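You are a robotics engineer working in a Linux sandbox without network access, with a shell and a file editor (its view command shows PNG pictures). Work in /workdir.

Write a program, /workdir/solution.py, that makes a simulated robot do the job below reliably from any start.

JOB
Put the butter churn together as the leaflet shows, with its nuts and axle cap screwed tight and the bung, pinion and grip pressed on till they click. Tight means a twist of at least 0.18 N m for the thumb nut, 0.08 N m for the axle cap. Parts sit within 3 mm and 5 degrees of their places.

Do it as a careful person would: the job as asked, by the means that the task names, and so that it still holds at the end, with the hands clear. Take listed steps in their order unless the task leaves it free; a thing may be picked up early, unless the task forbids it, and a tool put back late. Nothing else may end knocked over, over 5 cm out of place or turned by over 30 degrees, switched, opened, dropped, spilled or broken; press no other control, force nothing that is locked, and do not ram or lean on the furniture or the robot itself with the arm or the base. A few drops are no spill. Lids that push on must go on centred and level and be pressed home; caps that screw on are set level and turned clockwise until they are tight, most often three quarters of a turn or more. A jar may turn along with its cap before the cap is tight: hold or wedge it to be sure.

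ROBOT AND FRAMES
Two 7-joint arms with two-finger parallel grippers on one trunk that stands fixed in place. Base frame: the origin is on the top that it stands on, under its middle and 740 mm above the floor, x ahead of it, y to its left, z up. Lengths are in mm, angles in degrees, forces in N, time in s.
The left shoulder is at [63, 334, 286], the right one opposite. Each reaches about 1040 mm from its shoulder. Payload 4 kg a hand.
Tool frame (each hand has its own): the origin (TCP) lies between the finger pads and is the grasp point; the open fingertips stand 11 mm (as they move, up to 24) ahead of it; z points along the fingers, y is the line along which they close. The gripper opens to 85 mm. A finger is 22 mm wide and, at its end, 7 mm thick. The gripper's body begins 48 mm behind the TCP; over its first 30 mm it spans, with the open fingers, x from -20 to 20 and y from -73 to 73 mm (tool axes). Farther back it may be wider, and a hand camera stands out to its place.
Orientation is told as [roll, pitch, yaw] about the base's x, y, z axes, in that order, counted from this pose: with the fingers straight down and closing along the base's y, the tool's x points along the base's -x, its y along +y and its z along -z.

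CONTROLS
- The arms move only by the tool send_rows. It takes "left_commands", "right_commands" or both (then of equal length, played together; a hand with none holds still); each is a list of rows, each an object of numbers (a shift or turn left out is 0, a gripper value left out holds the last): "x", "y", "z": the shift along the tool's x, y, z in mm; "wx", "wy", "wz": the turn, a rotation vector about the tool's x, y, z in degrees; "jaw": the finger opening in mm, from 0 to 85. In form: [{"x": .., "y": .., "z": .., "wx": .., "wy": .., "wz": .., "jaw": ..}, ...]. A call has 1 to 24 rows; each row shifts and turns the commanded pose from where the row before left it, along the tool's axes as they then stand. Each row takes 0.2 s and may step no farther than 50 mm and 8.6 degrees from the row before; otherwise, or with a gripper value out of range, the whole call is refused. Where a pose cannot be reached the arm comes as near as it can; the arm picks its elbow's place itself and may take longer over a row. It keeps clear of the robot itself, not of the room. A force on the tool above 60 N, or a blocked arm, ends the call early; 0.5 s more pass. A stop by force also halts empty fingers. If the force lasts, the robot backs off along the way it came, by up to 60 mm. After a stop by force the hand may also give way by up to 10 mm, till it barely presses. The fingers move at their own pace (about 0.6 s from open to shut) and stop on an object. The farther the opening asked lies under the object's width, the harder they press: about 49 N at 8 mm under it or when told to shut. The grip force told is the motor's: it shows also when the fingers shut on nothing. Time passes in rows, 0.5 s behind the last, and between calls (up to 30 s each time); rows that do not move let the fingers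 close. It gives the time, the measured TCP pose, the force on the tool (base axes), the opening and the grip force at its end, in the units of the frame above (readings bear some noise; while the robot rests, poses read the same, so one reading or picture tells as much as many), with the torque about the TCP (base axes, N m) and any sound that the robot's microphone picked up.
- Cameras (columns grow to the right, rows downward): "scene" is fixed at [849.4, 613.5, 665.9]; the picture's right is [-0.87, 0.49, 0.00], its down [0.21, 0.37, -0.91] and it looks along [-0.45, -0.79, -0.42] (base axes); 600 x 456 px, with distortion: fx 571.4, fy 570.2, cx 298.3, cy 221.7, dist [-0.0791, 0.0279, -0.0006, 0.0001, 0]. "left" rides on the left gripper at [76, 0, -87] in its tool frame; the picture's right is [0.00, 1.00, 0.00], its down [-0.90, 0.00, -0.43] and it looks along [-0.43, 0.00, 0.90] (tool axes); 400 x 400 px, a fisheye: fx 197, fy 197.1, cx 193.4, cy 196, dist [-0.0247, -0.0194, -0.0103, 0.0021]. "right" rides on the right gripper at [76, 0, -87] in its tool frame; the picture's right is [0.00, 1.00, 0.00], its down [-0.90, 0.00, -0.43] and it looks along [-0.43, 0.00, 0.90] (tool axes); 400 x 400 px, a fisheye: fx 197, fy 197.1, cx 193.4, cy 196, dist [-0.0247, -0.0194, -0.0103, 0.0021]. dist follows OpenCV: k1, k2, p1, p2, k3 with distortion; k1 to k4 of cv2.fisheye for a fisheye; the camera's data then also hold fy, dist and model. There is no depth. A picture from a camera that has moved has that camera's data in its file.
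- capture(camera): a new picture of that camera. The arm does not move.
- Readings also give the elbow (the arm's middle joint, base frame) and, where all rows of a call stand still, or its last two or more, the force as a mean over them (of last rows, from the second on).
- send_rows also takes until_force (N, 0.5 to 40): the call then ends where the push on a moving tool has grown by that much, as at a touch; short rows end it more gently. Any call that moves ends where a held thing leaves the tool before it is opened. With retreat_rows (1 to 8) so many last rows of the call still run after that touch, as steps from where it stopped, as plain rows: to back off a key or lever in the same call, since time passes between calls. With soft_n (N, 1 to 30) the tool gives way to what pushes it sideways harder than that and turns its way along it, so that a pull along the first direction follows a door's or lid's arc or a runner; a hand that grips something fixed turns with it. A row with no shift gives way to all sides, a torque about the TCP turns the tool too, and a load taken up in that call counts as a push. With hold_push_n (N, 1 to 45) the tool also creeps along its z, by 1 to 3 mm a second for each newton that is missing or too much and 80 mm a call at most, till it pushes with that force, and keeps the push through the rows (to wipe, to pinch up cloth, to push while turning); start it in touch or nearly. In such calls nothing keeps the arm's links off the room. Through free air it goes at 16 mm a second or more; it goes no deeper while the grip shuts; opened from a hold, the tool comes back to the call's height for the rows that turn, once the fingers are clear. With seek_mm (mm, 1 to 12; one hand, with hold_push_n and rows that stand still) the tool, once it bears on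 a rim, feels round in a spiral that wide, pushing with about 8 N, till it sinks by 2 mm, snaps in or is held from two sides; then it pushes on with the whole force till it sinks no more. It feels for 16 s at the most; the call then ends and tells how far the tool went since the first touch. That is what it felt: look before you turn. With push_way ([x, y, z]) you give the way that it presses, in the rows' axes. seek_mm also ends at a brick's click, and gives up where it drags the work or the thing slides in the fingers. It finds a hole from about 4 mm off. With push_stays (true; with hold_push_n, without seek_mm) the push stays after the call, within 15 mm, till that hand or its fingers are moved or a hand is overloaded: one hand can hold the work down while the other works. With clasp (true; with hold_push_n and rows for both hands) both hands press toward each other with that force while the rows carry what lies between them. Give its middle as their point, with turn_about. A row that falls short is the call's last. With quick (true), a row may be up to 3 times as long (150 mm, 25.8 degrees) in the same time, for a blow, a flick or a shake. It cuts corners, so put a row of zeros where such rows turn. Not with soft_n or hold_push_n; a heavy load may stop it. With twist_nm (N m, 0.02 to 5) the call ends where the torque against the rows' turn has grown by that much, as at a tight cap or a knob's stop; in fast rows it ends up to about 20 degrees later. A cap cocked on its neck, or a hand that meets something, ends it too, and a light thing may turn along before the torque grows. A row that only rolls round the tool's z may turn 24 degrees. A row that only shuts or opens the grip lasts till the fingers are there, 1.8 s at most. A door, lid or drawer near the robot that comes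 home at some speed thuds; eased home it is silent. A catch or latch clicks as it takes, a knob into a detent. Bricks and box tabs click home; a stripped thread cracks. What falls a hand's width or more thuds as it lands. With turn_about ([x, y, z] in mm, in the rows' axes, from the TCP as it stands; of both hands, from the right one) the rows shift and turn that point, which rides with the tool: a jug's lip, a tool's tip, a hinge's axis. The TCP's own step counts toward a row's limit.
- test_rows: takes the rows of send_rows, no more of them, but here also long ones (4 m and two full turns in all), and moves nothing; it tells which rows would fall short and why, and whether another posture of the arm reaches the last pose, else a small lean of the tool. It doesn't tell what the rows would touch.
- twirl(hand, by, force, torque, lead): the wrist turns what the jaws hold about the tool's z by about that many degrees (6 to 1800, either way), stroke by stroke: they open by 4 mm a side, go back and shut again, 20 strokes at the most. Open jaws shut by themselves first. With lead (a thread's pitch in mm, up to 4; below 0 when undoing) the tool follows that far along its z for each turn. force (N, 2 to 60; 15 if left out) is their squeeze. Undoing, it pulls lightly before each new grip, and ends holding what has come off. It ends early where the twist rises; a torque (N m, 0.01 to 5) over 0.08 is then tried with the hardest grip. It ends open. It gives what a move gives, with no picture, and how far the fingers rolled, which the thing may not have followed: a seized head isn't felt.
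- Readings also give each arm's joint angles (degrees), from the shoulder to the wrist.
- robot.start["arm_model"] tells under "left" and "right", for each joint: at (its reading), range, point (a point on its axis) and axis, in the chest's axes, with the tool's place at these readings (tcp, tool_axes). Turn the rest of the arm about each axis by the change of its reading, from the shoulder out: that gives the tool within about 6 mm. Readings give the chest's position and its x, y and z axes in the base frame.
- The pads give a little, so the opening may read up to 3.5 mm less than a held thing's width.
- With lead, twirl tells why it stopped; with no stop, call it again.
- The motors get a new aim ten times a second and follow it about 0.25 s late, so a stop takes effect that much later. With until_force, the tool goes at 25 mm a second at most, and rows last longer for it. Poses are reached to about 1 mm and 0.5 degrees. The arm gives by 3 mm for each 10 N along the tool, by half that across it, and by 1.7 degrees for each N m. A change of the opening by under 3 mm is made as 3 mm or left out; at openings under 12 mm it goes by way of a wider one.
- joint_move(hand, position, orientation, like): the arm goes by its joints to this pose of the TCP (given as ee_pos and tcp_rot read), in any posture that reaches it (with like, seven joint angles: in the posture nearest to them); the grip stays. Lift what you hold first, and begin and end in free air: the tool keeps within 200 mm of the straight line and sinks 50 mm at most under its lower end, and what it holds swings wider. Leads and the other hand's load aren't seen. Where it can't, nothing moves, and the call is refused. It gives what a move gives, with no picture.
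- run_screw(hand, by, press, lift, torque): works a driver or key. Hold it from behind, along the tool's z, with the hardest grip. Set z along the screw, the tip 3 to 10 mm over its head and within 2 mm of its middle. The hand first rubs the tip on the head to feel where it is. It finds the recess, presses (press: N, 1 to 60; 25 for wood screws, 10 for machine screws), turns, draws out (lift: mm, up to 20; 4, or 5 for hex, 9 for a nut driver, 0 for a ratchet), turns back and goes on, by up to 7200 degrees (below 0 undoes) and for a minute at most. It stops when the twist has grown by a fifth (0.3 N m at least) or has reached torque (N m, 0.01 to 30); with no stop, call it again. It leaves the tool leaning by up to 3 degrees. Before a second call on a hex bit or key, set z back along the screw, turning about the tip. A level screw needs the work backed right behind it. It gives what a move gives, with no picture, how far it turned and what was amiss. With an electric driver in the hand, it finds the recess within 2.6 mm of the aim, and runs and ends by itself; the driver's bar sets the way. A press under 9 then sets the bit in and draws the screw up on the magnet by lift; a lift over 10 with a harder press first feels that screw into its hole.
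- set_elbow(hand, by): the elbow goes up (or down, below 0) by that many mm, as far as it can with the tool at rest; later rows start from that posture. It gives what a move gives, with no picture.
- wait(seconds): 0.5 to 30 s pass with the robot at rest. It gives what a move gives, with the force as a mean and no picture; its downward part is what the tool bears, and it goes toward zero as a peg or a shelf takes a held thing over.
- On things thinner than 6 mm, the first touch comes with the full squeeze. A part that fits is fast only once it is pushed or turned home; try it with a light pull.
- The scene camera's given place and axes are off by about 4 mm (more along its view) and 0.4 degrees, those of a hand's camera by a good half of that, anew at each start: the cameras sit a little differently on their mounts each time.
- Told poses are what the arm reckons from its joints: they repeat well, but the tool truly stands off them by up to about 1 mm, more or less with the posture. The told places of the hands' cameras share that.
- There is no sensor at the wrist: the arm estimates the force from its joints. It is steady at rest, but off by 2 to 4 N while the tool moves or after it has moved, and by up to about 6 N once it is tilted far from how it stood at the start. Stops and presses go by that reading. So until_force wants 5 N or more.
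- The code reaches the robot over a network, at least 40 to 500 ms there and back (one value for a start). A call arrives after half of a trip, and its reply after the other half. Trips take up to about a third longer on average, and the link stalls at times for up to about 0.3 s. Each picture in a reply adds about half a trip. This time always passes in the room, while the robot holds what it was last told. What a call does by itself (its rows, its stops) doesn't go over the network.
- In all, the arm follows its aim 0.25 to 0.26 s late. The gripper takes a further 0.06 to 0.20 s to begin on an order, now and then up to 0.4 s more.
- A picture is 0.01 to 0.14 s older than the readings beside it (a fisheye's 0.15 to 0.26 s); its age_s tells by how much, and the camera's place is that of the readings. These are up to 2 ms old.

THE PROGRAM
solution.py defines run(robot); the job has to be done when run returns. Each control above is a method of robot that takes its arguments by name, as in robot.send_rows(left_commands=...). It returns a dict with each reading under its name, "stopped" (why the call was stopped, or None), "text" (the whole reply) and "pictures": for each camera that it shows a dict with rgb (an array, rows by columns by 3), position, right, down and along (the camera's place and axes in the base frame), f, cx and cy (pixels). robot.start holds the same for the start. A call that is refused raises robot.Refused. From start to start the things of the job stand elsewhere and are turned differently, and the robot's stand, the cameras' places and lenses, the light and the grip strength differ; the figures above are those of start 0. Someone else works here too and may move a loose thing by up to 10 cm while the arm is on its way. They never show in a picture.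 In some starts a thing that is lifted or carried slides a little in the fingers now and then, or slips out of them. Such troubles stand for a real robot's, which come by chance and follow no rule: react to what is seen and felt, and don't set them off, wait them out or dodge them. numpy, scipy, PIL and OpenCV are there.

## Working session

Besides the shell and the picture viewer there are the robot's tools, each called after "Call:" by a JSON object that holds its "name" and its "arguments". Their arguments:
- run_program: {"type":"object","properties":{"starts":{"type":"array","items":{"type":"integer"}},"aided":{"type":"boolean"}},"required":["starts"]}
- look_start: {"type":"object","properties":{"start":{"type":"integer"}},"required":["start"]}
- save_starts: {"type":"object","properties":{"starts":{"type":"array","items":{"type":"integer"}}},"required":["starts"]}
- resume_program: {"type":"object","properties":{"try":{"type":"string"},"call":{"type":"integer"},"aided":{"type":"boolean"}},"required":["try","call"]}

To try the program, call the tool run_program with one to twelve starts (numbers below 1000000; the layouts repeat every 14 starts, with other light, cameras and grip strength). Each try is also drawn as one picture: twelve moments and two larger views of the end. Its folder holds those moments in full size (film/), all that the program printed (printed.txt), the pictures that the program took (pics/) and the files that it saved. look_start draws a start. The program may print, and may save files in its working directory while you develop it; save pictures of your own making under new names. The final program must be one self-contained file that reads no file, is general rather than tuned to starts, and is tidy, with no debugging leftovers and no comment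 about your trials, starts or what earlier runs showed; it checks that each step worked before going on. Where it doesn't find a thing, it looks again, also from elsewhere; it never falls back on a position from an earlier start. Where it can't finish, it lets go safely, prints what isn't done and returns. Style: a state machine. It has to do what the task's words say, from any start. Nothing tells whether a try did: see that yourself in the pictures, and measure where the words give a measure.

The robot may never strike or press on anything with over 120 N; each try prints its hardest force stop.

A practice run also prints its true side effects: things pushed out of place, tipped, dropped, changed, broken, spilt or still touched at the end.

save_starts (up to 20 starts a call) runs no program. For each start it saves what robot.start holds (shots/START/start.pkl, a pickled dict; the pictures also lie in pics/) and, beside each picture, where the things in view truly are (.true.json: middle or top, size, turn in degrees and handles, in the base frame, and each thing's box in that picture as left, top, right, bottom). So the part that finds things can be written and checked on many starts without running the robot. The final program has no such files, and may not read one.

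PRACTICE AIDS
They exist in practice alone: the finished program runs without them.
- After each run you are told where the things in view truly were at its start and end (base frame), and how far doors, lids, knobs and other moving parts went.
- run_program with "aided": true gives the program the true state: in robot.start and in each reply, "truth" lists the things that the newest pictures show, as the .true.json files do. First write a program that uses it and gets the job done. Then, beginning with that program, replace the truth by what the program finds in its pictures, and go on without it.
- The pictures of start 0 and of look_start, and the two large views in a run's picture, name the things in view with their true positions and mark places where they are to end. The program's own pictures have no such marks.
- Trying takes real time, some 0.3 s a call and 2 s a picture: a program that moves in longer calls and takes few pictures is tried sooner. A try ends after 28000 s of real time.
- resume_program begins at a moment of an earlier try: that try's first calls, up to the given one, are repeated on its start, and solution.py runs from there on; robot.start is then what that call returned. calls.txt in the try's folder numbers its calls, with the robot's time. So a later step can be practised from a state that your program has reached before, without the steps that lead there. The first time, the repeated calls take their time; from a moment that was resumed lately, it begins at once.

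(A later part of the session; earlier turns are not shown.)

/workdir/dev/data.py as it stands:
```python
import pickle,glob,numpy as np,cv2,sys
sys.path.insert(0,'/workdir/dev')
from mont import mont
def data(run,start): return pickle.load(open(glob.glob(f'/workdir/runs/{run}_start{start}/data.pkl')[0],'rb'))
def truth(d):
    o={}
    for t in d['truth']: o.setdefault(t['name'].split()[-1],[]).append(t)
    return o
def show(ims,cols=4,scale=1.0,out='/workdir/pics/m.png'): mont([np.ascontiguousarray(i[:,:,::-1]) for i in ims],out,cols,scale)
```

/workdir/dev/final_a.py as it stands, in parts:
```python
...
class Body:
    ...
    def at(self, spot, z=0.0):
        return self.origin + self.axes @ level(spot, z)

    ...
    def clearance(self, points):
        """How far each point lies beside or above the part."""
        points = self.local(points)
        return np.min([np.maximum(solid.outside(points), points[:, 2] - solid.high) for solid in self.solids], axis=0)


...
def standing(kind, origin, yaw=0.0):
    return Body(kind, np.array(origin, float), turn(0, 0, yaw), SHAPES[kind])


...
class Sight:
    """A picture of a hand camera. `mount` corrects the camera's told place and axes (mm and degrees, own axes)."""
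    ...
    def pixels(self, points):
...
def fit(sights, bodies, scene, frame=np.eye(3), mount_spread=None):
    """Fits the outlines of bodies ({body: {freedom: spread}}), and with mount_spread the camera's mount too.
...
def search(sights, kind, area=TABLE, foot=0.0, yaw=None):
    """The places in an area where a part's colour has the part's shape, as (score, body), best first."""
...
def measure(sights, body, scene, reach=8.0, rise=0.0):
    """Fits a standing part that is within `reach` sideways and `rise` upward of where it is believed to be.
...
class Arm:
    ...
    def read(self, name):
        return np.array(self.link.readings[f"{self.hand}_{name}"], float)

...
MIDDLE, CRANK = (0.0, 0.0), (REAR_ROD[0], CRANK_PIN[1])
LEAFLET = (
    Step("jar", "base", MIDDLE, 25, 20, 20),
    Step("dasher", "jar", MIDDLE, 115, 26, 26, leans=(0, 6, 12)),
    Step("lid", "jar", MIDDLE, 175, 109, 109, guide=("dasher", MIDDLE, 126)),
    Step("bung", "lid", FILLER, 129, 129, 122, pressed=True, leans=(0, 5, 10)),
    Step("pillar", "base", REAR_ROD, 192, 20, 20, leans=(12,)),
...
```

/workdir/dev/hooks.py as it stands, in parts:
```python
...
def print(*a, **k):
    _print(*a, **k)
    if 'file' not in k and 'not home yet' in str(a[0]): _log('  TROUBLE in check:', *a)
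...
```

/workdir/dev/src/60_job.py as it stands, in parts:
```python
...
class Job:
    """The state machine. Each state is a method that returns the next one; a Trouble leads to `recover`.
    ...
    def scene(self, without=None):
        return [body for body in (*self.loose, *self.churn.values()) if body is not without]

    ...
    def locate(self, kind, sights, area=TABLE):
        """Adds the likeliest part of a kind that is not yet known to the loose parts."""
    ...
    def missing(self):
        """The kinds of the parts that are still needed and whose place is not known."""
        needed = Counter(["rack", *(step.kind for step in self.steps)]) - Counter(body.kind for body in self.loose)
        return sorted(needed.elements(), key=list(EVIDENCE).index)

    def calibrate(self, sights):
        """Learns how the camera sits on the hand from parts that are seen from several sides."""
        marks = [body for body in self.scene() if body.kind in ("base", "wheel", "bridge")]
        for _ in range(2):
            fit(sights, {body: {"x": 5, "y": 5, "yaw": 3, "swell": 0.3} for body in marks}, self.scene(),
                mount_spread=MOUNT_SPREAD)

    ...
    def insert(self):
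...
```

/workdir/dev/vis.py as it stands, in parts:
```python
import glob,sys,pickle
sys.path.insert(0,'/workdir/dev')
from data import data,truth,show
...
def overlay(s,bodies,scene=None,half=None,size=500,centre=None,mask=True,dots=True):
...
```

Call:
{"name": "run_program", "arguments": {"starts": [60,61,62,63,64,65,66,67,68,69,70,71], "aided": false}}

```text
start 60: the program ran to its end; ended at 522 s after 303 calls; force stops 0; side effects: none; picture: runs/033_start60/film.png
truly, at the start (base frame, mm): churn base middle [209.0, -391.0, 96.0], turned 91.0 degrees; churn jar middle [119.0, -204.0, 48.0], turned 84.0 degrees; paddle dasher middle [54.0, -551.0, 85.0], turned 159.0 degrees; churn lid middle [283.0, -103.0, 13.0], turned 73.0 degrees; pillar middle [103.0, -700.0, 70.0], turned 114.0 degrees; pillar middle [82.0, -652.0, 70.0], turned 114.0 degrees; pillar middle [61.0, -604.0, 70.0], turned 114.0 degrees; gear bridge middle [365.0, -643.0, 10.0], turned 97.0 degrees; bearing bush middle [131.0, -659.0, 20.0], turned 114.0 degrees; gear wheel middle [258.0, -236.0, 12.0], turned 92.0 degrees; filler bung middle [110.0, -611.0, 20.0], turned 114.0 degrees; thumb nut middle [322.0, -515.0, 7.0], turned 103.0 degrees; thumb nut middle [374.0, -432.0, 7.0], turned 67.0 degrees; pinion middle [382.0, -364.0, 12.0], turned 108.0 degrees; axle cap middle [400.0, -239.0, 10.0], turned 101.0 degrees; crank grip middle [391.0, -143.0, 20.0], turned 89.0 degrees
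truly, at the end (base frame, mm): churn base middle [241.0, -398.0, 96.0], turned 100.0 degrees; churn jar middle [251.0, -396.0, 68.0], turned 177.0 degrees; paddle dasher middle [0.0, -466.0, 21.0], turned -148.0 degrees; churn lid middle [283.0, -103.0, 13.0], turned 73.0 degrees; pillar middle [103.0, -700.0, 70.0], turned 114.0 degrees; pillar middle [82.0, -652.0, 70.0], turned 114.0 degrees; pillar middle [61.0, -604.0, 70.0], turned 114.0 degrees; gear bridge middle [365.0, -643.0, 10.0], turned 97.0 degrees; bearing bush middle [131.0, -659.0, 20.0], turned 114.0 degrees; gear wheel middle [258.0, -236.0, 12.0], turned 92.0 degrees; filler bung middle [110.0, -611.0, 20.0], turned 114.0 degrees; thumb nut middle [322.0, -515.0, 7.0], turned 103.0 degrees; thumb nut middle [374.0, -432.0, 7.0], turned 67.0 degrees; pinion middle [382.0, -364.0, 12.0], turned 108.0 degrees; axle cap middle [400.0, -239.0, 10.0], turned 101.0 degrees; crank grip middle [391.0, -143.0, 20.0], turned 89.0 degrees
carry: the dasher slipped out of the fingers
find: the dasher is not to be seen
find: the dasher is not to be seen
find: the dasher is not to be seen
find: the dasher is not to be seen
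find: the dasher is not to be seen
find: the dasher is not to be seen
not done: dasher, lid, bung, pillar, pillar, pillar, bridge, bush, nut, nut, pinion, wheel, cap, grip

start 61: the program ran to its end; ended at 1587 s after 691 calls; force stops 0; side effects: none; picture: runs/033_start61/film.png
truly, at the start (base frame, mm): churn base middle [210.0, -395.0, 96.0], turned 90.0 degrees; churn jar middle [81.0, -206.0, 48.0], turned 87.0 degrees; paddle dasher middle [109.0, -558.0, 85.0], turned 122.0 degrees; churn lid middle [215.0, -98.0, 13.0], turned 100.0 degrees; pillar middle [61.0, -707.0, 70.0], turned 77.0 degrees; pillar middle [72.0, -656.0, 70.0], turned 77.0 degrees; pillar middle [83.0, -605.0, 70.0], turned 77.0 degrees; gear bridge middle [262.0, -644.0, 10.0], turned 95.0 degrees; bearing bush middle [107.0, -690.0, 20.0], turned 77.0 degrees; gear wheel middle [288.0, -234.0, 12.0], turned 93.0 degrees; filler bung middle [119.0, -640.0, 20.0], turned 77.0 degrees; thumb nut middle [322.0, -525.0, 7.0], turned 87.0 degrees; thumb nut middle [326.0, -356.0, 7.0], turned 64.0 degrees; pinion middle [427.0, -414.0, 12.0], turned 83.0 degrees; axle cap middle [417.0, -327.0, 10.0], turned 103.0 degrees; crank grip middle [369.0, -252.0, 20.0], turned 78.0 degrees
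truly, at the end (base frame, mm): churn base middle [239.0, -401.0, 96.0], turned 97.0 degrees; churn jar middle [250.0, -400.0, 68.0], turned 162.0 degrees; paddle dasher middle [250.0, -400.0, 101.0], turned -167.0 degrees; churn lid middle [250.0, -400.0, 122.0], turned 96.0 degrees; pillar middle [184.0, -408.0, 80.0], turned 175.0 degrees; pillar middle [278.0, -334.0, 80.0], turned 173.0 degrees; pillar middle [292.0, -457.0, 80.0], turned 170.0 degrees; gear bridge middle [235.0, -401.0, 149.0], turned 97.0 degrees; bearing bush middle [250.0, -400.0, 149.0], turned 163.0 degrees; gear wheel middle [185.0, -408.0, 171.0], turned 97.0 degrees; filler bung middle [280.0, -396.0, 131.0], turned 123.0 degrees; thumb nut middle [292.0, -457.0, 157.0], turned 96.0 degrees; thumb nut middle [278.0, -334.0, 157.0], turned 66.0 degrees; pinion middle [250.0, -400.0, 171.0], turned 96.0 degrees; axle cap middle [185.0, -408.0, 188.0], turned 113.0 degrees; crank grip middle [180.0, -374.0, 187.0], turned 21.0 degrees

start 62: the program ran to its end; ended at 244 s after 175 calls; force stops 0; side effects: none; picture: runs/033_start62/film.png
truly, at the start (base frame, mm): churn base middle [203.0, -387.0, 96.0], turned 94.0 degrees; churn jar middle [79.0, -207.0, 48.0], turned 91.0 degrees; paddle dasher middle [112.0, -563.0, 85.0], turned 136.0 degrees; churn lid middle [175.0, -83.0, 13.0], turned 82.0 degrees; pillar middle [99.0, -719.0, 70.0], turned 91.0 degrees; pillar middle [98.0, -667.0, 70.0], turned 91.0 degrees; pillar middle [98.0, -615.0, 70.0], turned 91.0 degrees; gear bridge middle [287.0, -650.0, 10.0], turned 66.0 degrees; bearing bush middle [141.0, -692.0, 20.0], turned 91.0 degrees; gear wheel middle [295.0, -230.0, 12.0], turned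 90.0 degrees; filler bung middle [140.0, -640.0, 20.0], turned 91.0 degrees; thumb nut middle [407.0, -475.0, 7.0], turned 120.0 degrees; thumb nut middle [237.0, -512.0, 7.0], turned 98.0 degrees; pinion middle [369.0, -356.0, 12.0], turned 86.0 degrees; axle cap middle [431.0, -306.0, 10.0], turned 87.0 degrees; crank grip middle [435.0, -234.0, 20.0], turned 100.0 degrees
truly, at the end (base frame, mm): churn base middle [203.0, -387.0, 96.0], turned 94.0 degrees; churn jar middle [79.0, -207.0, 48.0], turned 91.0 degrees; paddle dasher middle [112.0, -563.0, 85.0], turned 136.0 degrees; churn lid middle [175.0, -83.0, 13.0], turned 82.0 degrees; pillar middle [99.0, -719.0, 70.0], turned 91.0 degrees; pillar middle [98.0, -667.0, 70.0], turned 91.0 degrees; pillar middle [98.0, -615.0, 70.0], turned 91.0 degrees; gear bridge middle [287.0, -650.0, 10.0], turned 66.0 degrees; bearing bush middle [141.0, -692.0, 20.0], turned 91.0 degrees; gear wheel middle [295.0, -230.0, 12.0], turned 90.0 degrees; filler bung middle [140.0, -640.0, 20.0], turned 91.0 degrees; thumb nut middle [407.0, -475.0, 7.0], turned 120.0 degrees; thumb nut middle [237.0, -512.0, 7.0], turned 98.0 degrees; pinion middle [369.0, -356.0, 12.0], turned 86.0 degrees; axle cap middle [431.0, -306.0, 10.0], turned 87.0 degrees; crank grip middle [435.0, -234.0, 20.0], turned 100.0 degrees
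find: the jar is not to be seen
find: the jar is not to be seen
find: the jar is not to be seen
find: the jar is not to be seen
find: the jar is not to be seen
find: the jar is not to be seen
find: the jar is not to be seen
not done: jar, dasher, lid, bung, pillar, pillar, pillar, bridge, bush, nut, nut, pinion, wheel, cap, grip

start 63: the program ran to its end; ended at 1449 s after 642 calls; force stops 0; side effects: none; picture: runs/033_start63/film.png
truly, at the start (base frame, mm): churn base middle [211.0, -386.0, 96.0], turned 94.0 degrees; churn jar middle [92.0, -205.0, 48.0], turned 95.0 degrees; paddle dasher middle [49.0, -546.0, 85.0], turned 162.0 degrees; churn lid middle [200.0, -78.0, 13.0], turned 91.0 degrees; pillar middle [107.0, -691.0, 70.0], turned 117.0 degrees; pillar middle [83.0, -645.0, 70.0], turned 117.0 degrees; pillar middle [60.0, -599.0, 70.0], turned 117.0 degrees; gear bridge middle [356.0, -642.0, 10.0], turned 89.0 degrees; bearing bush middle [133.0, -649.0, 20.0], turned 117.0 degrees; gear wheel middle [295.0, -230.0, 12.0], turned 90.0 degrees; filler bung middle [109.0, -602.0, 20.0], turned 117.0 degrees; thumb nut middle [326.0, -528.0, 7.0], turned 80.0 degrees; thumb nut middle [392.0, -493.0, 7.0], turned 99.0 degrees; pinion middle [391.0, -365.0, 12.0], turned 104.0 degrees; axle cap middle [404.0, -239.0, 10.0], turned 88.0 degrees; crank grip middle [375.0, -183.0, 20.0], turned 93.0 degrees
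truly, at the end (base frame, mm): churn base middle [238.0, -383.0, 96.0], turned 95.0 degrees; churn jar middle [248.0, -382.0, 68.0], turned 166.0 degrees; paddle dasher middle [248.0, -382.0, 101.0], turned -97.0 degrees; churn lid middle [248.0, -382.0, 122.0], turned 95.0 degrees; pillar middle [289.0, -440.0, 80.0], turned -154.0 degrees; pillar middle [183.0, -388.0, 80.0], turned -148.0 degrees; pillar middle [278.0, -316.0, 80.0], turned -147.0 degrees; gear bridge middle [234.0, -383.0, 149.0], turned 95.0 degrees; bearing bush middle [248.0, -382.0, 149.0], turned -161.0 degrees; gear wheel middle [183.0, -388.0, 171.0], turned 96.0 degrees; filler bung middle [278.0, -379.0, 131.0], turned 122.0 degrees; thumb nut middle [278.0, -317.0, 157.0], turned 109.0 degrees; thumb nut middle [289.0, -440.0, 157.0], turned 118.0 degrees; pinion middle [248.0, -383.0, 171.0], turned 118.0 degrees; axle cap middle [183.0, -388.0, 188.0], turned 81.0 degrees; crank grip middle [180.0, -354.0, 187.0], turned 24.0 degrees

start 64: the program ran to its end; ended at 1657 s after 732 calls; force stops 0; side effects: none; picture: runs/033_start64/film.png
truly, at the start (base frame, mm): churn base middle [210.0, -345.0, 96.0], turned 90.0 degrees; churn jar middle [83.0, -178.0, 48.0], turned 67.0 degrees; paddle dasher middle [142.0, -494.0, 85.0], turned 142.0 degrees; churn lid middle [153.0, -41.0, 13.0], turned 98.0 degrees; pillar middle [145.0, -650.0, 70.0], turned 97.0 degrees; pillar middle [139.0, -599.0, 70.0], turned 97.0 degrees; pillar middle [133.0, -547.0, 70.0], turned 97.0 degrees; gear bridge middle [298.0, -611.0, 10.0], turned 82.0 degrees; bearing bush middle [184.0, -620.0, 20.0], turned 97.0 degrees; gear wheel middle [275.0, -187.0, 12.0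], turned 93.0 degrees; filler bung middle [178.0, -568.0, 20.0], turned 97.0 degrees; thumb nut middle [323.0, -477.0, 7.0], turned 95.0 degrees; thumb nut middle [336.0, -287.0, 7.0], turned 58.0 degrees; pinion middle [400.0, -279.0, 12.0], turned 111.0 degrees; axle cap middle [378.0, -225.0, 10.0], turned 85.0 degrees; crank grip middle [307.0, -68.0, 20.0], turned 56.0 degrees
truly, at the end (base frame, mm): churn base middle [253.0, -339.0, 96.0], turned 82.0 degrees; churn jar middle [263.0, -340.0, 68.0], turned 137.0 degrees; paddle dasher middle [263.0, -339.0, 101.0], turned -171.0 degrees; churn lid middle [264.0, -340.0, 122.0], turned 82.0 degrees; pillar middle [307.0, -283.0, 80.0], turned 166.0 degrees; pillar middle [199.0, -331.0, 80.0], turned 166.0 degrees; pillar middle [290.0, -406.0, 80.0], turned 161.0 degrees; gear bridge middle [249.0, -338.0, 149.0], turned 82.0 degrees; gear wheel middle [199.0, -331.0, 171.0], turned 82.0 degrees; filler bung middle [294.0, -344.0, 131.0], turned 102.0 degrees; thumb nut middle [307.0, -283.0, 157.0], turned 106.0 degrees; thumb nut middle [291.0, -406.0, 157.0], turned 24.0 degrees; pinion middle [263.0, -339.0, 171.0], turned 91.0 degrees; axle cap middle [198.0, -331.0, 188.0], turned 61.0 degrees; crank grip middle [203.0, -298.0, 187.0], turned -46.0 degrees; loop handle middle [350.0, 54.0, 82.0], turned 90.0 degrees
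the wheel is not home yet: 0.0 mm high, 0.5 mm aside, 3.3 degrees askew

start 65: the program ran to its end; ended at 817 s after 493 calls; force stops 0; side effects: none; picture: runs/033_start65/film.png
truly, at the start (base frame, mm): churn base middle [210.0, -395.0, 96.0], turned 90.0 degrees; churn jar middle [83.0, -196.0, 48.0], turned 72.0 degrees; paddle dasher middle [102.0, -560.0, 85.0], turned 124.0 degrees; churn lid middle [261.0, -102.0, 13.0], turned 108.0 degrees; pillar middle [59.0, -711.0, 70.0], turned 79.0 degrees; pillar middle [69.0, -659.0, 70.0], turned 79.0 degrees; pillar middle [78.0, -608.0, 70.0], turned 79.0 degrees; gear bridge middle [303.0, -646.0, 10.0], turned 89.0 degrees; bearing bush middle [105.0, -693.0, 20.0], turned 79.0 degrees; gear wheel middle [300.0, -240.0, 12.0], turned 89.0 degrees; filler bung middle [115.0, -642.0, 20.0], turned 79.0 degrees; thumb nut middle [239.0, -524.0, 7.0], turned 125.0 degrees; thumb nut middle [350.0, -413.0, 7.0], turned 57.0 degrees; pinion middle [332.0, -330.0, 12.0], turned 90.0 degrees; axle cap middle [386.0, -269.0, 10.0], turned 125.0 degrees; crank grip middle [382.0, -177.0, 20.0], turned 86.0 degrees
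truly, at the end (base frame, mm): churn base middle [233.0, -395.0, 96.0], turned 90.0 degrees; churn jar middle [244.0, -395.0, 68.0], turned 137.0 degrees; paddle dasher middle [244.0, -394.0, 101.0], turned -160.0 degrees; churn lid middle [244.0, -394.0, 122.0], turned 90.0 degrees; pillar middle [178.0, -394.0, 80.0], turned 170.0 degrees; pillar middle [280.0, -456.0, 80.0], turned 177.0 degrees; pillar middle [279.0, -332.0, 80.0], turned 165.0 degrees; gear bridge middle [253.0, -501.0, 17.0], turned 55.0 degrees; bearing bush middle [105.0, -693.0, 20.0], turned 79.0 degrees; gear wheel middle [300.0, -240.0, 12.0], turned 89.0 degrees; filler bung middle [274.0, -394.0, 131.0], turned 110.0 degrees; thumb nut middle [215.0, -495.0, 7.0], turned -45.0 degrees; thumb nut middle [350.0, -413.0, 7.0], turned 57.0 degrees; pinion middle [391.0, -330.0, 12.0], turned 90.0 degrees; axle cap middle [386.0, -269.0, 10.0], turned 125.0 degrees; crank grip middle [382.0, -177.0, 20.0], turned 86.0 degrees
the lid is not home yet: 0.0 mm high, 0.4 mm aside, 3.7 degrees askew
carry: the bridge slipped out of the fingers
take: there is no room to grip the bridge
take: there is no room to grip the bridge
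take: there is no room to grip the bridge
not done: bridge, bush, nut, nut, pinion, wheel, cap, grip

start 66: the program ran to its end; ended at 1484 s after 666 calls; force stops 0; side effects: none; picture: runs/033_start66/film.png
truly, at the start (base frame, mm): churn base middle [231.0, -388.0, 96.0], turned 95.0 degrees; churn jar middle [76.0, -202.0, 48.0], turned 72.0 degrees; paddle dasher middle [69.0, -536.0, 85.0], turned 153.0 degrees; churn lid middle [313.0, -96.0, 13.0], turned 85.0 degrees; pillar middle [103.0, -689.0, 70.0], turned 108.0 degrees; pillar middle [87.0, -639.0, 70.0], turned 108.0 degrees; pillar middle [71.0, -590.0, 70.0], turned 108.0 degrees; gear bridge middle [273.0, -640.0, 10.0], turned 84.0 degrees; bearing bush middle [135.0, -651.0, 20.0], turned 108.0 degrees; gear wheel middle [295.0, -230.0, 12.0], turned 90.0 degrees; filler bung middle [119.0, -601.0, 20.0], turned 108.0 degrees; thumb nut middle [422.0, -443.0, 7.0], turned 120.0 degrees; thumb nut middle [358.0, -489.0, 7.0], turned 91.0 degrees; pinion middle [378.0, -361.0, 12.0], turned 65.0 degrees; axle cap middle [402.0, -284.0, 10.0], turned 113.0 degrees; crank grip middle [383.0, -233.0, 20.0], turned 74.0 degrees
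truly, at the end (base frame, mm): churn base middle [235.0, -388.0, 96.0], turned 95.0 degrees; churn jar middle [246.0, -388.0, 68.0], turned 135.0 degrees; paddle dasher middle [246.0, -387.0, 101.0], turned -129.0 degrees; churn lid middle [246.0, -387.0, 122.0], turned 95.0 degrees; pillar middle [286.0, -445.0, 80.0], turned -165.0 degrees; pillar middle [180.0, -393.0, 80.0], turned -172.0 degrees; pillar middle [276.0, -322.0, 80.0], turned -160.0 degrees; gear bridge middle [231.0, -388.0, 149.0], turned 95.0 degrees; bearing bush middle [246.0, -387.0, 149.0], turned -169.0 degrees; gear wheel middle [180.0, -393.0, 171.0], turned 95.0 degrees; filler bung middle [276.0, -385.0, 131.0], turned 106.0 degrees; thumb nut middle [286.0, -446.0, 157.0], turned 123.0 degrees; thumb nut middle [276.0, -322.0, 157.0], turned 114.0 degrees; pinion middle [246.0, -387.0, 171.0], turned 62.0 degrees; axle cap middle [180.0, -392.0, 188.0], turned 143.0 degrees; crank grip middle [177.0, -359.0, 187.0], turned 8.0 degrees

start 67: the program ran to its end; ended at 1645 s after 728 calls; force stops 0; side effects: none; picture: runs/033_start67/film.png
truly, at the start (base frame, mm): churn base middle [225.0, -387.0, 96.0], turned 85.0 degrees; churn jar middle [103.0, -190.0, 48.0], turned 70.0 degrees; paddle dasher middle [74.0, -538.0, 85.0], turned 143.0 degrees; churn lid middle [240.0, -95.0, 13.0], turned 92.0 degrees; pillar middle [82.0, -694.0, 70.0], turned 98.0 degrees; pillar middle [74.0, -643.0, 70.0], turned 98.0 degrees; pillar middle [67.0, -591.0, 70.0], turned 98.0 degrees; gear bridge middle [315.0, -633.0, 10.0], turned 114.0 degrees; bearing bush middle [120.0, -663.0, 20.0], turned 98.0 degrees; gear wheel middle [295.0, -230.0, 12.0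], turned 90.0 degrees; filler bung middle [112.0, -611.0, 20.0], turned 98.0 degrees; thumb nut middle [420.0, -439.0, 7.0], turned 74.0 degrees; thumb nut middle [358.0, -424.0, 7.0], turned 100.0 degrees; pinion middle [371.0, -333.0, 12.0], turned 116.0 degrees; axle cap middle [385.0, -266.0, 10.0], turned 70.0 degrees; crank grip middle [405.0, -207.0, 20.0], turned 112.0 degrees
truly, at the end (base frame, mm): churn base middle [237.0, -388.0, 96.0], turned 85.0 degrees; churn jar middle [248.0, -389.0, 68.0], turned 149.0 degrees; paddle dasher middle [248.0, -390.0, 101.0], turned -133.0 degrees; churn lid middle [248.0, -389.0, 122.0], turned 85.0 degrees; pillar middle [278.0, -454.0, 80.0], turned 177.0 degrees; pillar middle [183.0, -383.0, 80.0], turned 175.0 degrees; pillar middle [289.0, -331.0, 80.0], turned 177.0 degrees; gear bridge middle [233.0, -388.0, 149.0], turned 85.0 degrees; bearing bush middle [248.0, -390.0, 149.0], turned 173.0 degrees; gear wheel middle [182.0, -383.0, 171.0], turned 83.0 degrees; filler bung middle [278.0, -392.0, 131.0], turned 102.0 degrees; thumb nut middle [289.0, -330.0, 157.0], turned 67.0 degrees; thumb nut middle [277.0, -454.0, 157.0], turned 51.0 degrees; pinion middle [248.0, -390.0, 171.0], turned 110.0 degrees; axle cap middle [182.0, -383.0, 188.0], turned 54.0 degrees; crank grip middle [186.0, -349.0, 187.0], turned 37.0 degrees
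the dasher is not home yet: 0.0 mm high, 2.9 mm aside, 0.0 degrees askew
take: the bridge is not where it should be
the wheel is not home yet: 0.0 mm high, 0.3 mm aside, 2.7 degrees askew

start 68: the program ran to its end; ended at 2543 s after 1073 calls; force stops 0; side effects: none; picture: runs/033_start68/film.png
truly, at the start (base frame, mm): churn base middle [210.0, -395.0, 96.0], turned 90.0 degrees; churn jar middle [89.0, -208.0, 48.0], turned 100.0 degrees; paddle dasher middle [123.0, -554.0, 85.0], turned 113.0 degrees; churn lid middle [271.0, -105.0, 13.0], turned 105.0 degrees; pillar middle [51.0, -694.0, 70.0], turned 68.0 degrees; pillar middle [70.0, -645.0, 70.0], turned 68.0 degrees; pillar middle [90.0, -597.0, 70.0], turned 68.0 degrees; gear bridge middle [317.0, -599.0, 10.0], turned 78.0 degrees; bearing bush middle [100.0, -685.0, 20.0], turned 68.0 degrees; gear wheel middle [236.0, -240.0, 12.0], turned 86.0 degrees; filler bung middle [119.0, -637.0, 20.0], turned 68.0 degrees; thumb nut middle [427.0, -472.0, 7.0], turned 63.0 degrees; thumb nut middle [347.0, -456.0, 7.0], turned 64.0 degrees; pinion middle [340.0, -317.0, 12.0], turned 71.0 degrees; axle cap middle [352.0, -395.0, 10.0], turned 57.0 degrees; crank grip middle [403.0, -255.0, 20.0], turned 64.0 degrees
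truly, at the end (base frame, mm): churn base middle [236.0, -403.0, 96.0], turned 98.0 degrees; churn jar middle [245.0, -402.0, 68.0], turned 176.0 degrees; paddle dasher middle [246.0, -402.0, 101.0], turned -112.0 degrees; churn lid middle [246.0, -402.0, 122.0], turned 101.0 degrees; pillar middle [291.0, -457.0, 80.0], turned 155.0 degrees; pillar middle [272.0, -335.0, 80.0], turned 165.0 degrees; pillar middle [181.0, -411.0, 80.0], turned 158.0 degrees; gear bridge middle [232.0, -404.0, 149.0], turned 98.0 degrees; bearing bush middle [246.0, -402.0, 149.0], turned 159.0 degrees; gear wheel middle [181.0, -411.0, 171.0], turned 74.0 degrees; filler bung middle [275.0, -396.0, 133.0], turned 129.0 degrees; thumb nut middle [272.0, -335.0, 157.0], turned 76.0 degrees; thumb nut middle [290.0, -457.0, 157.0], turned 47.0 degrees; pinion middle [246.0, -403.0, 171.0], turned 136.0 degrees; axle cap middle [181.0, -411.0, 188.0], turned 21.0 degrees; crank grip middle [154.0, -386.0, 176.0], turned 117.0 degrees
the wheel is not home yet: 0.0 mm high, 0.2 mm aside, 3.8 degrees askew
check: the grip is not where it should be
pick_up: the grip has fallen over and cannot be stood up
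pick_up: the fingers missed the grip
pick_up: the grip has fallen over and cannot be stood up
pick_up: the fingers missed the grip
pick_up: the grip has fallen over and cannot be stood up
pick_up: the fingers missed the grip
not done: grip

start 69: the program ran to its end; ended at 1573 s after 725 calls; force stops 0; side effects: none; picture: runs/033_start69/film.png
truly, at the start (base frame, mm): churn base middle [217.0, -388.0, 96.0], turned 85.0 degrees; churn jar middle [101.0, -206.0, 48.0], turned 93.0 degrees; paddle dasher middle [64.0, -548.0, 85.0], turned 144.0 degrees; churn lid middle [233.0, -88.0, 13.0], turned 78.0 degrees; pillar middle [75.0, -705.0, 70.0], turned 99.0 degrees; pillar middle [66.0, -653.0, 70.0], turned 99.0 degrees; pillar middle [58.0, -602.0, 70.0], turned 99.0 degrees; gear bridge middle [259.0, -596.0, 10.0], turned 95.0 degrees; bearing bush middle [112.0, -672.0, 20.0], turned 99.0 degrees; gear wheel middle [295.0, -230.0, 12.0], turned 90.0 degrees; filler bung middle [103.0, -621.0, 20.0], turned 99.0 degrees; thumb nut middle [418.0, -475.0, 7.0], turned 67.0 degrees; thumb nut middle [361.0, -435.0, 7.0], turned 71.0 degrees; pinion middle [365.0, -331.0, 12.0], turned 112.0 degrees; axle cap middle [393.0, -240.0, 10.0], turned 94.0 degrees; crank grip middle [386.0, -177.0, 20.0], turned 96.0 degrees
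truly, at the end (base frame, mm): churn base middle [243.0, -383.0, 96.0], turned 77.0 degrees; churn jar middle [254.0, -385.0, 68.0], turned 156.0 degrees; paddle dasher middle [254.0, -386.0, 101.0], turned -159.0 degrees; churn lid middle [254.0, -385.0, 122.0], turned 77.0 degrees; pillar middle [275.0, -453.0, 80.0], turned 171.0 degrees; pillar middle [190.0, -371.0, 80.0], turned 171.0 degrees; pillar middle [302.0, -332.0, 80.0], turned 170.0 degrees; gear bridge middle [240.0, -382.0, 149.0], turned 77.0 degrees; bearing bush middle [254.0, -386.0, 149.0], turned 169.0 degrees; gear wheel middle [189.0, -371.0, 171.0], turned 75.0 degrees; filler bung middle [284.0, -392.0, 131.0], turned 98.0 degrees; thumb nut middle [275.0, -454.0, 157.0], turned 55.0 degrees; thumb nut middle [302.0, -333.0, 157.0], turned 66.0 degrees; pinion middle [254.0, -386.0, 171.0], turned 76.0 degrees; axle cap middle [190.0, -371.0, 188.0], turned 68.0 degrees; crank grip middle [198.0, -338.0, 187.0], turned 10.0 degrees
take: the pinion is not where it should be

start 70: the program ran to its end; ended at 1575 s after 640 calls; force stops 0; side effects: none; picture: runs/033_start70/film.png
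truly, at the start (base frame, mm): churn base middle [220.0, -387.0, 96.0], turned 91.0 degrees; churn jar middle [113.0, -218.0, 48.0], turned 88.0 degrees; paddle dasher middle [140.0, -553.0, 85.0], turned 114.0 degrees; churn lid middle [174.0, -90.0, 13.0], turned 79.0 degrees; pillar middle [69.0, -693.0, 70.0], turned 69.0 degrees; pillar middle [88.0, -644.0, 70.0], turned 69.0 degrees; pillar middle [107.0, -596.0, 70.0], turned 69.0 degrees; gear bridge middle [316.0, -607.0, 10.0], turned 108.0 degrees; bearing bush middle [118.0, -684.0, 20.0], turned 69.0 degrees; gear wheel middle [295.0, -230.0, 12.0], turned 90.0 degrees; filler bung middle [137.0, -636.0, 20.0], turned 69.0 degrees; thumb nut middle [431.0, -421.0, 7.0], turned 75.0 degrees; thumb nut middle [379.0, -415.0, 7.0], turned 68.0 degrees; pinion middle [366.0, -334.0, 12.0], turned 91.0 degrees; axle cap middle [430.0, -352.0, 10.0], turned 119.0 degrees; crank grip middle [323.0, -146.0, 20.0], turned 58.0 degrees
truly, at the end (base frame, mm): churn base middle [237.0, -386.0, 96.0], turned 90.0 degrees; churn jar middle [248.0, -386.0, 68.0], turned 161.0 degrees; paddle dasher middle [247.0, -386.0, 101.0], turned -175.0 degrees; churn lid middle [248.0, -386.0, 122.0], turned 90.0 degrees; pillar middle [182.0, -386.0, 80.0], turned 157.0 degrees; pillar middle [283.0, -324.0, 80.0], turned 152.0 degrees; pillar middle [284.0, -449.0, 80.0], turned 148.0 degrees; gear bridge middle [233.0, -386.0, 149.0], turned 90.0 degrees; bearing bush middle [248.0, -386.0, 149.0], turned 148.0 degrees; gear wheel middle [182.0, -387.0, 171.0], turned 90.0 degrees; filler bung middle [278.0, -386.0, 131.0], turned 115.0 degrees; thumb nut middle [283.0, -448.0, 157.0], turned 69.0 degrees; thumb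 nut middle [283.0, -324.0, 157.0], turned 61.0 degrees; pinion middle [247.0, -386.0, 171.0], turned 94.0 degrees; axle cap middle [182.0, -387.0, 188.0], turned 124.0 degrees; crank grip middle [182.0, -353.0, 187.0], turned -31.0 degrees

start 71: the program ran to its end; ended at 1814 s after 857 calls; force stops 0; side effects: none; picture: runs/033_start71/film.png
truly, at the start (base frame, mm): churn base middle [209.0, -387.0, 96.0], turned 93.0 degrees; churn jar middle [110.0, -191.0, 48.0], turned 95.0 degrees; paddle dasher middle [86.0, -553.0, 85.0], turned 121.0 degrees; churn lid middle [245.0, -103.0, 13.0], turned 88.0 degrees; pillar middle [33.0, -700.0, 70.0], turned 76.0 degrees; pillar middle [46.0, -650.0, 70.0], turned 76.0 degrees; pillar middle [59.0, -599.0, 70.0], turned 76.0 degrees; gear bridge middle [362.0, -648.0, 10.0], turned 96.0 degrees; bearing bush middle [80.0, -685.0, 20.0], turned 76.0 degrees; gear wheel middle [295.0, -230.0, 12.0], turned 90.0 degrees; filler bung middle [93.0, -635.0, 20.0], turned 76.0 degrees; thumb nut middle [336.0, -489.0, 7.0], turned 79.0 degrees; thumb nut middle [364.0, -332.0, 7.0], turned 104.0 degrees; pinion middle [418.0, -427.0, 12.0], turned 89.0 degrees; axle cap middle [412.0, -359.0, 10.0], turned 76.0 degrees; crank grip middle [395.0, -216.0, 20.0], turned 104.0 degrees
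truly, at the end (base frame, mm): churn base middle [237.0, -385.0, 96.0], turned 95.0 degrees; churn jar middle [247.0, -384.0, 68.0], turned -177.0 degrees; paddle dasher middle [247.0, -384.0, 101.0], turned -141.0 degrees; churn lid middle [248.0, -384.0, 122.0], turned 95.0 degrees; pillar middle [181.0, -390.0, 80.0], turned 176.0 degrees; pillar middle [277.0, -319.0, 80.0], turned -176.0 degrees; pillar middle [288.0, -443.0, 80.0], turned -176.0 degrees; gear bridge middle [233.0, -386.0, 149.0], turned 95.0 degrees; bearing bush middle [248.0, -385.0, 149.0], turned 169.0 degrees; gear wheel middle [182.0, -390.0, 171.0], turned 93.0 degrees; filler bung middle [278.0, -382.0, 131.0], turned 114.0 degrees; thumb nut middle [287.0, -443.0, 157.0], turned 92.0 degrees; thumb nut middle [278.0, -320.0, 157.0], turned 91.0 degrees; pinion middle [248.0, -385.0, 171.0], turned 121.0 degrees; axle cap middle [182.0, -390.0, 188.0], turned 86.0 degrees; crank grip middle [180.0, -356.0, 187.0], turned 38.0 degrees
take: the lid is not where it should be
the lid is not home yet: 0.0 mm high, 0.7 mm aside, 4.9 degrees askew
carry: the bridge slipped out of the fingers
carry: the wheel slipped out of the fingers
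```

```bash
cd /workdir
ls runs/033_start62 runs/033_start62/pics | head -30; ls runs/033_start62/pics | wc -l; cat runs/033_start62/pics/$(ls runs/033_start62/pics | grep json | sed -n 5p)
```

```text
runs/033_start62:
calls.txt
film
film.png
pics
printed.txt
solution.py

runs/033_start62/pics:
000_left.json
000_left.png
000_right.json
000_right.png
000_scene.json
000_scene.png
008_right.json
008_right.png
013_right.json
013_right.png
017_right.json
017_right.png
022_right.json
022_right.png
027_right.json
027_right.png
032_right.json
032_right.png
037_right.json
037_right.png
042_right.json
88
{"position": [303.9, -436.2, 376.4], "right": [-0.9089, -0.4168, -0.0012], "down": [-0.3765, 0.8198, 0.4315], "along": [-0.1789, 0.3928, -0.9021], "f": 197.0, "cx": 193.4, "cy": 196.0, "fy": 197.1, "dist": [-0.0247, -0.0194, -0.0103, 0.0021], "model": "fisheye", "age_s": 0.255}
```

View /workdir/runs/033_start62/film.png

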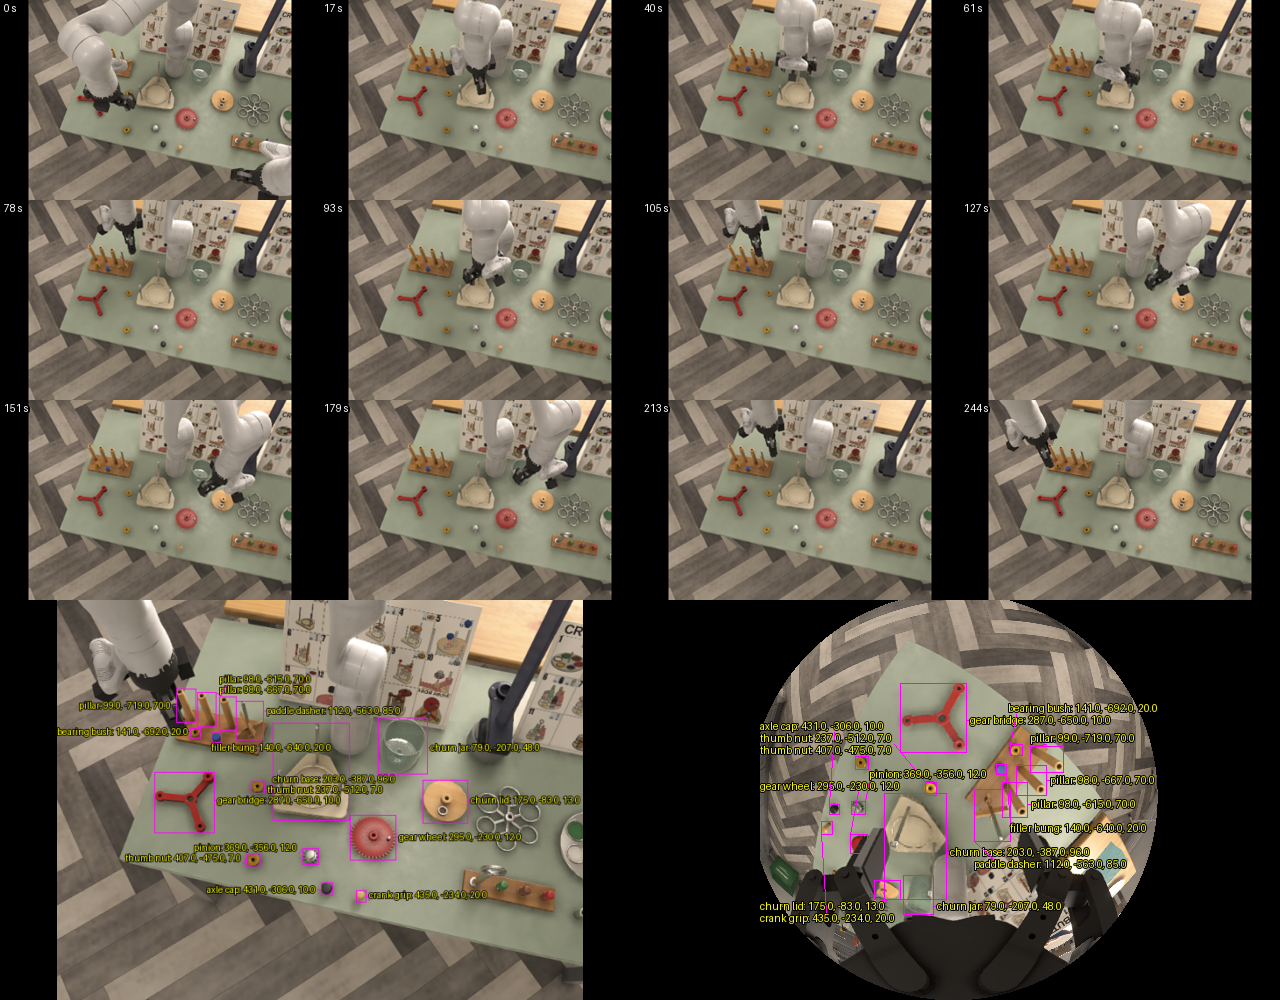

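```bash
cd /workdir; cat > dev/replay.py <<'E'
import sys; sys.path.insert(0,'/workdir/dev')
from vis import *
import json,os
for _f in sorted(glob.glob('/workdir/dev/src/[4-6]*.py')): exec(compile(open(_f).read(),_f,'exec'),sys.modules['vis'].__dict__)
from vis import *
from PIL import Image
def load(run,n,opening=85,mount=None):
    f=glob.glob(f'/workdir/runs/{run}/pics/{n:03d}_[lr]*.json')[0]; p=json.load(open(f)); p['rgb']=np.array(Image.open(f[:-5]+'.png').convert('RGB'))
    C=Rotation.from_matrix(np.array([p[k] for k in ('right','down','along')]).T).as_matrix()
    a=np.arctan2(0.43,0.90); L=np.array([[0,1,0],[-np.cos(a),0,-np.sin(a)],[-np.sin(a),0,np.cos(a)]]).T
    A=C@L.T; o=np.array(p['position'])-A@[76,0,-87]
    return Sight(p,o,A,opening,np.zeros(6) if mount is None else mount)
def numbers(run): return sorted({int(os.path.basename(f).split('_')[0]) for f in glob.glob(f'/workdir/runs/{run}/pics/*.json')}-{0})
def surveyed(run):
    j=Job.__new__(Job); j.loose=[]; j.churn={}; j.steps=list(LEAFLET); j.dismissed=[]; mount=np.zeros(6)
    S=[load(run,n,85,mount) for n in numbers(run)[:6]]
    for kind in ('base','wheel','bridge'): j.locate(kind,S[:5])
    j.churn['base']=j.loose.pop(0); j.calibrate(S)
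    return j,S,mount
E
cat > /tmp/v.py <<'E'
import sys; sys.path.insert(0,'/workdir/dev')
from replay import *
run='033_start62'
j,S,mount=surveyed(run); print(mount)
for kind in j.missing():
    if kind=='jar':
        for score,b in search(S,'jar'):
            o=b.origin.copy(); cl=min(other.clearance(b.at(MIDDLE,5)[None])[0] for other in j.scene()); print(round(score,2),o,cl,measure(S,b,j.scene()),b.origin)
    j.locate(kind,S)
print([(b.kind,b.origin.round().tolist()) for b in j.scene()])
jar=standing('jar',[79,-207,0])
print([fit([s],{replace(jar):{'x':1,'y':1}},j.scene()) for s in S])
cv2.imwrite('/workdir/pics/m.png',np.vstack([np.hstack([overlay(s,[jar],j.scene(),size=400,dots=d,half=70,centre=s.pixels(jar.at((0,0),50)[None])[0]) for s in S[2:5]]) for d in (0,1)])[...,::-1])
E
python3 /tmp/v.py; grep -h "jar \[" runs/0{29,30}_*/log.txt | grep -E "/[0-9]{3,4} " | awk '{split($2,a,"/"); if (a[2]>700) print $2}' | sort | tr '\n' ' '
```

```text
[ 0.79 -0.55  0.38  0.11  0.13  0.17]
0.95 [212. -99.   0.] -6.000000000000001 0.14217598031280096 [213.87 -96.38   0.  ]
0.92 [  82. -209.    0.] 104.98535862427248 0.2908613065827234 [  79.33 -206.88    0.  ]
0.84 [ 40. -13.   0.] 100.69146052539925 0.20831282212781924 [19.5  -4.23  0.  ]
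0.8 [ 248. -371.    0.] -13.200000000000001 0.19299902597492224 [ 241.27 -374.66    0.  ]
[('wheel', [296.0, -231.0, 0.0]), ('bridge', [300.0, -656.0, 0.0]), ('rack', [113.0, -639.0, 0.0]), ('lid', [175.0, -83.0, 0.0]), ('dasher', [112.0, -563.0, 10.0]), ('pillar', [98.0, -719.0, 10.0]), ('pillar', [98.0, -615.0, 10.0]), ('pillar', [98.0, -669.0, 10.0]), ('nut', [408.0, -476.0, 0.0]), ('nut', [237.0, -513.0, 0.0]), ('bush', [140.0, -693.0, 11.0]), ('bung', [140.0, -640.0, 11.0]), ('pinion', [369.0, -357.0, 0.0]), ('cap', [431.0, -307.0, 0.0]), ('grip', [435.0, -235.0, 0.0]), ('base', [213.0, -386.0, 0.0])]
[[(np.float64(0.17954387155957183), np.int64(147))], [(np.float64(0.29535462243243804), np.int64(126))], [(np.float64(0.3702868797767185), np.int64(104))], [(np.float64(0.4060056860451454), np.int64(184))], [(np.float64(0.37683029257989104), np.int64(170))], [(np.float64(0.28946528348031114), np.int64(138))]]
0.22/948 0.35/999 0.37/874 0.38/842 0.39/885 0.40/896 0.41/918 0.42/1009 0.42/981 0.44/1170 0.44/897 0.45/903 0.47/863 0.48/902 0.48/908 0.49/916 0.49/919 0.50/875 0.50/979 0.51/905 0.52/922 0.54/970 0.55/979 0.57/1062 0.58/1044 0.58/1046 
```

View /workdir/pics/m.png

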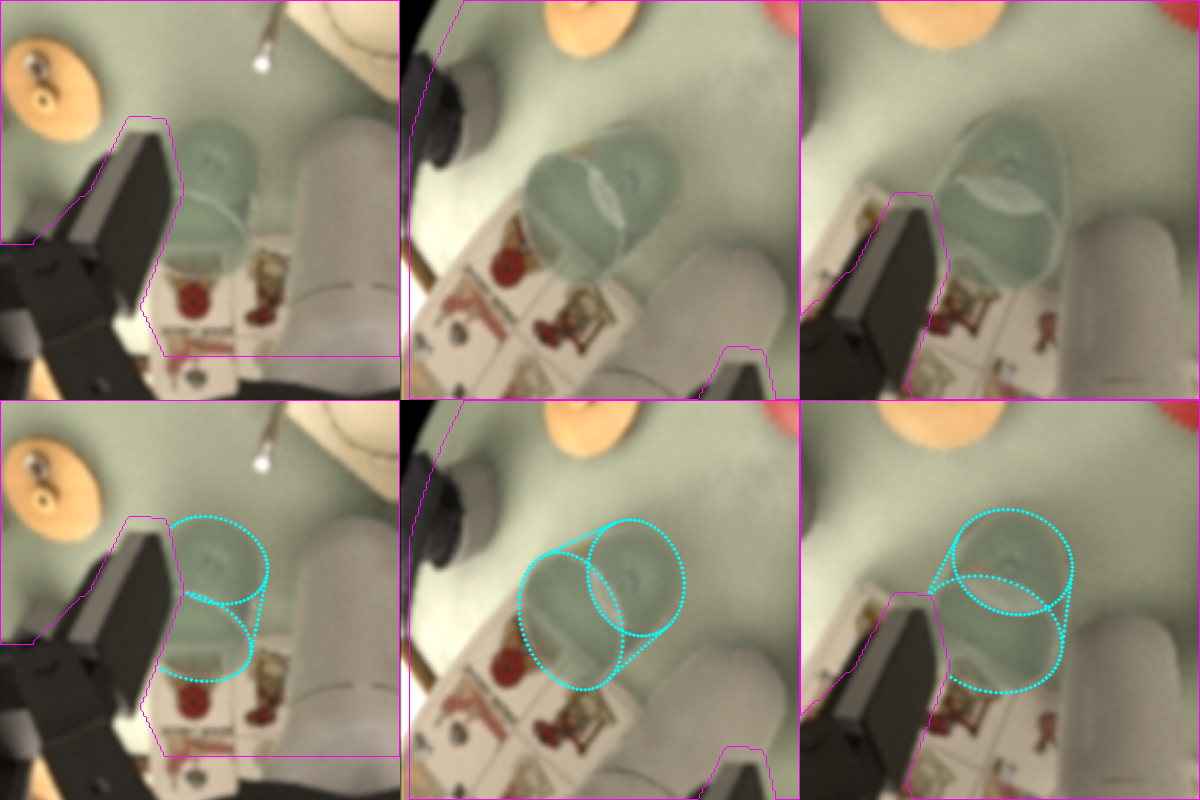

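View /workdir/runs/033_start68/film.png

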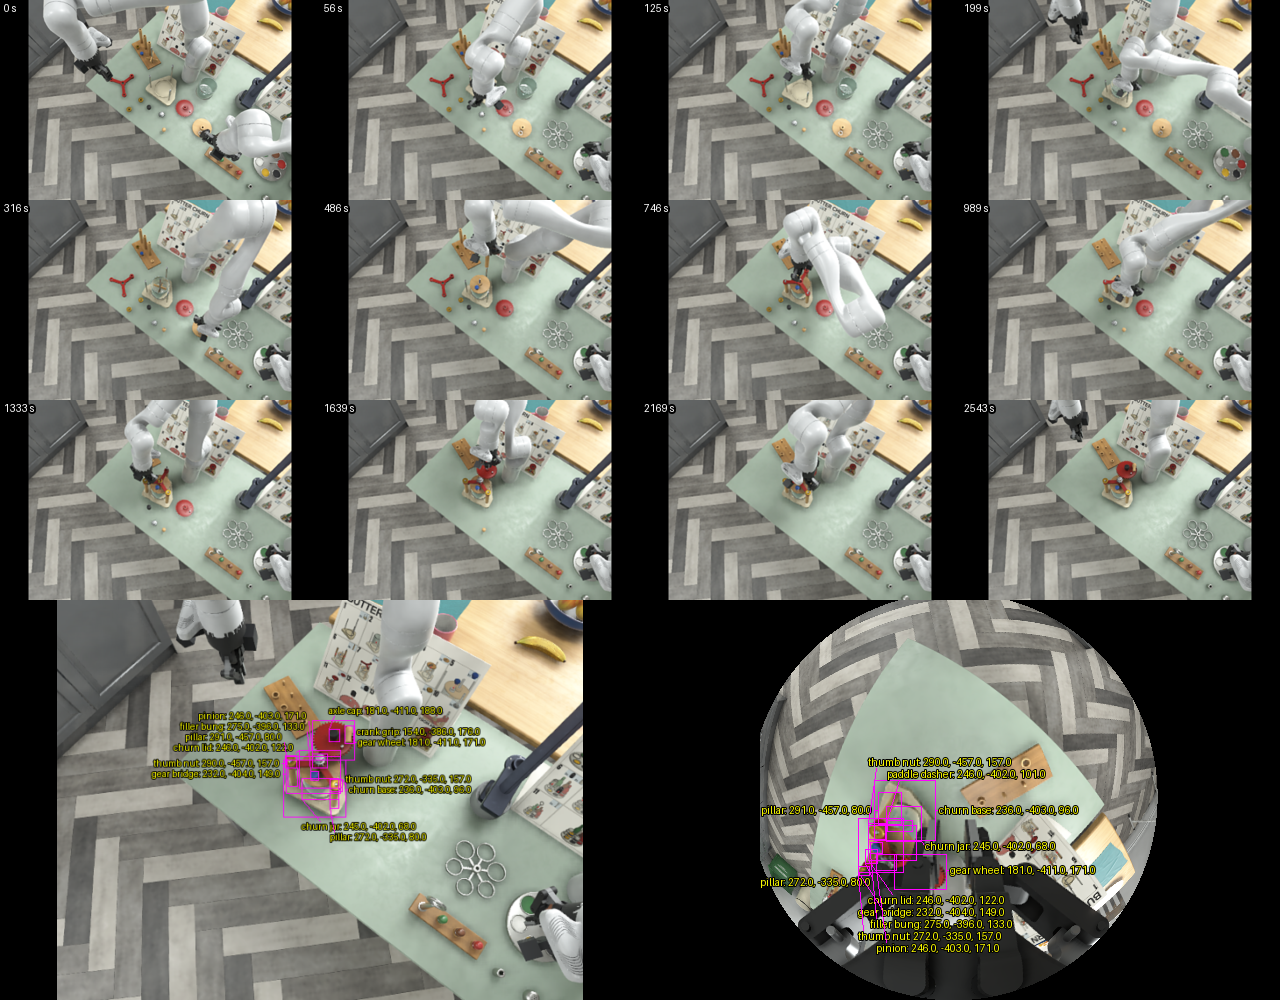

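```bash
cd /workdir; head -5 runs/033_start68/calls.txt; grep -n "twirl" runs/033_start68/calls.txt; ls runs/033_start68/pics | grep png | tr '\n' ' ' | sed 's/_right.png//g'; ls runs/033_start68/film
```

```text
1 5.0 s send_rows
2 6.4 s send_rows
3 10.8 s send_rows
4 12.2 s send_rows
5 13.3 s send_rows
453:453 928.7 s twirl
454:454 989.3 s twirl
455:455 1049.6 s twirl
456:456 1061.9 s twirl
508:508 1212.4 s twirl
509:509 1272.5 s twirl
510:510 1332.6 s twirl
511:511 1354.0 s twirl
675:675 1705.9 s twirl
676:676 1764.2 s twirl
677:677 1785.4 s twirl
000_left.png 000 000_scene.png 008 013 018 023 028 033 038 046 066 083 091_left.png 095_left.png 1001 1005 1009 100_left.png 1017 1023 1028 1042 1046 1050 1054 1058 105_left.png 1062 1066 1071 1076 1082 1088 1092 1097 1101 1105 1109 1113 111_left.png 1120 1126 1131 122_left.png 128_left.png 141 146 152 157 166 177 181 186 193 205 223 228 232 239 249 273 277 281 287 295 311 315 319 324 334 351 355 360 365 373 400 404 408 414 425 435 440 444 450 459 477 481 486 492 501 517 521 525 531 545 551 559 575 579 583 589 598 617 621 625 631 645 651 660 666 678 682 697 701 705 711 720 746 750 754 760 771 785 825 829 835 840 844 848 852 856 860 865 870 875 881 885 890 894 898 903 907 914 920 925 938 942 946 950 955 959 963 968 973 978 984 988 993 997 00_0s.png
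01_56s.png
02_125s.png
03_199s.png
04_316s.png
05_486s.png
06_746s.png
07_989s.png
08_1333s.png
09_1639s.png
10_2169s.png
11_2543s.png
```

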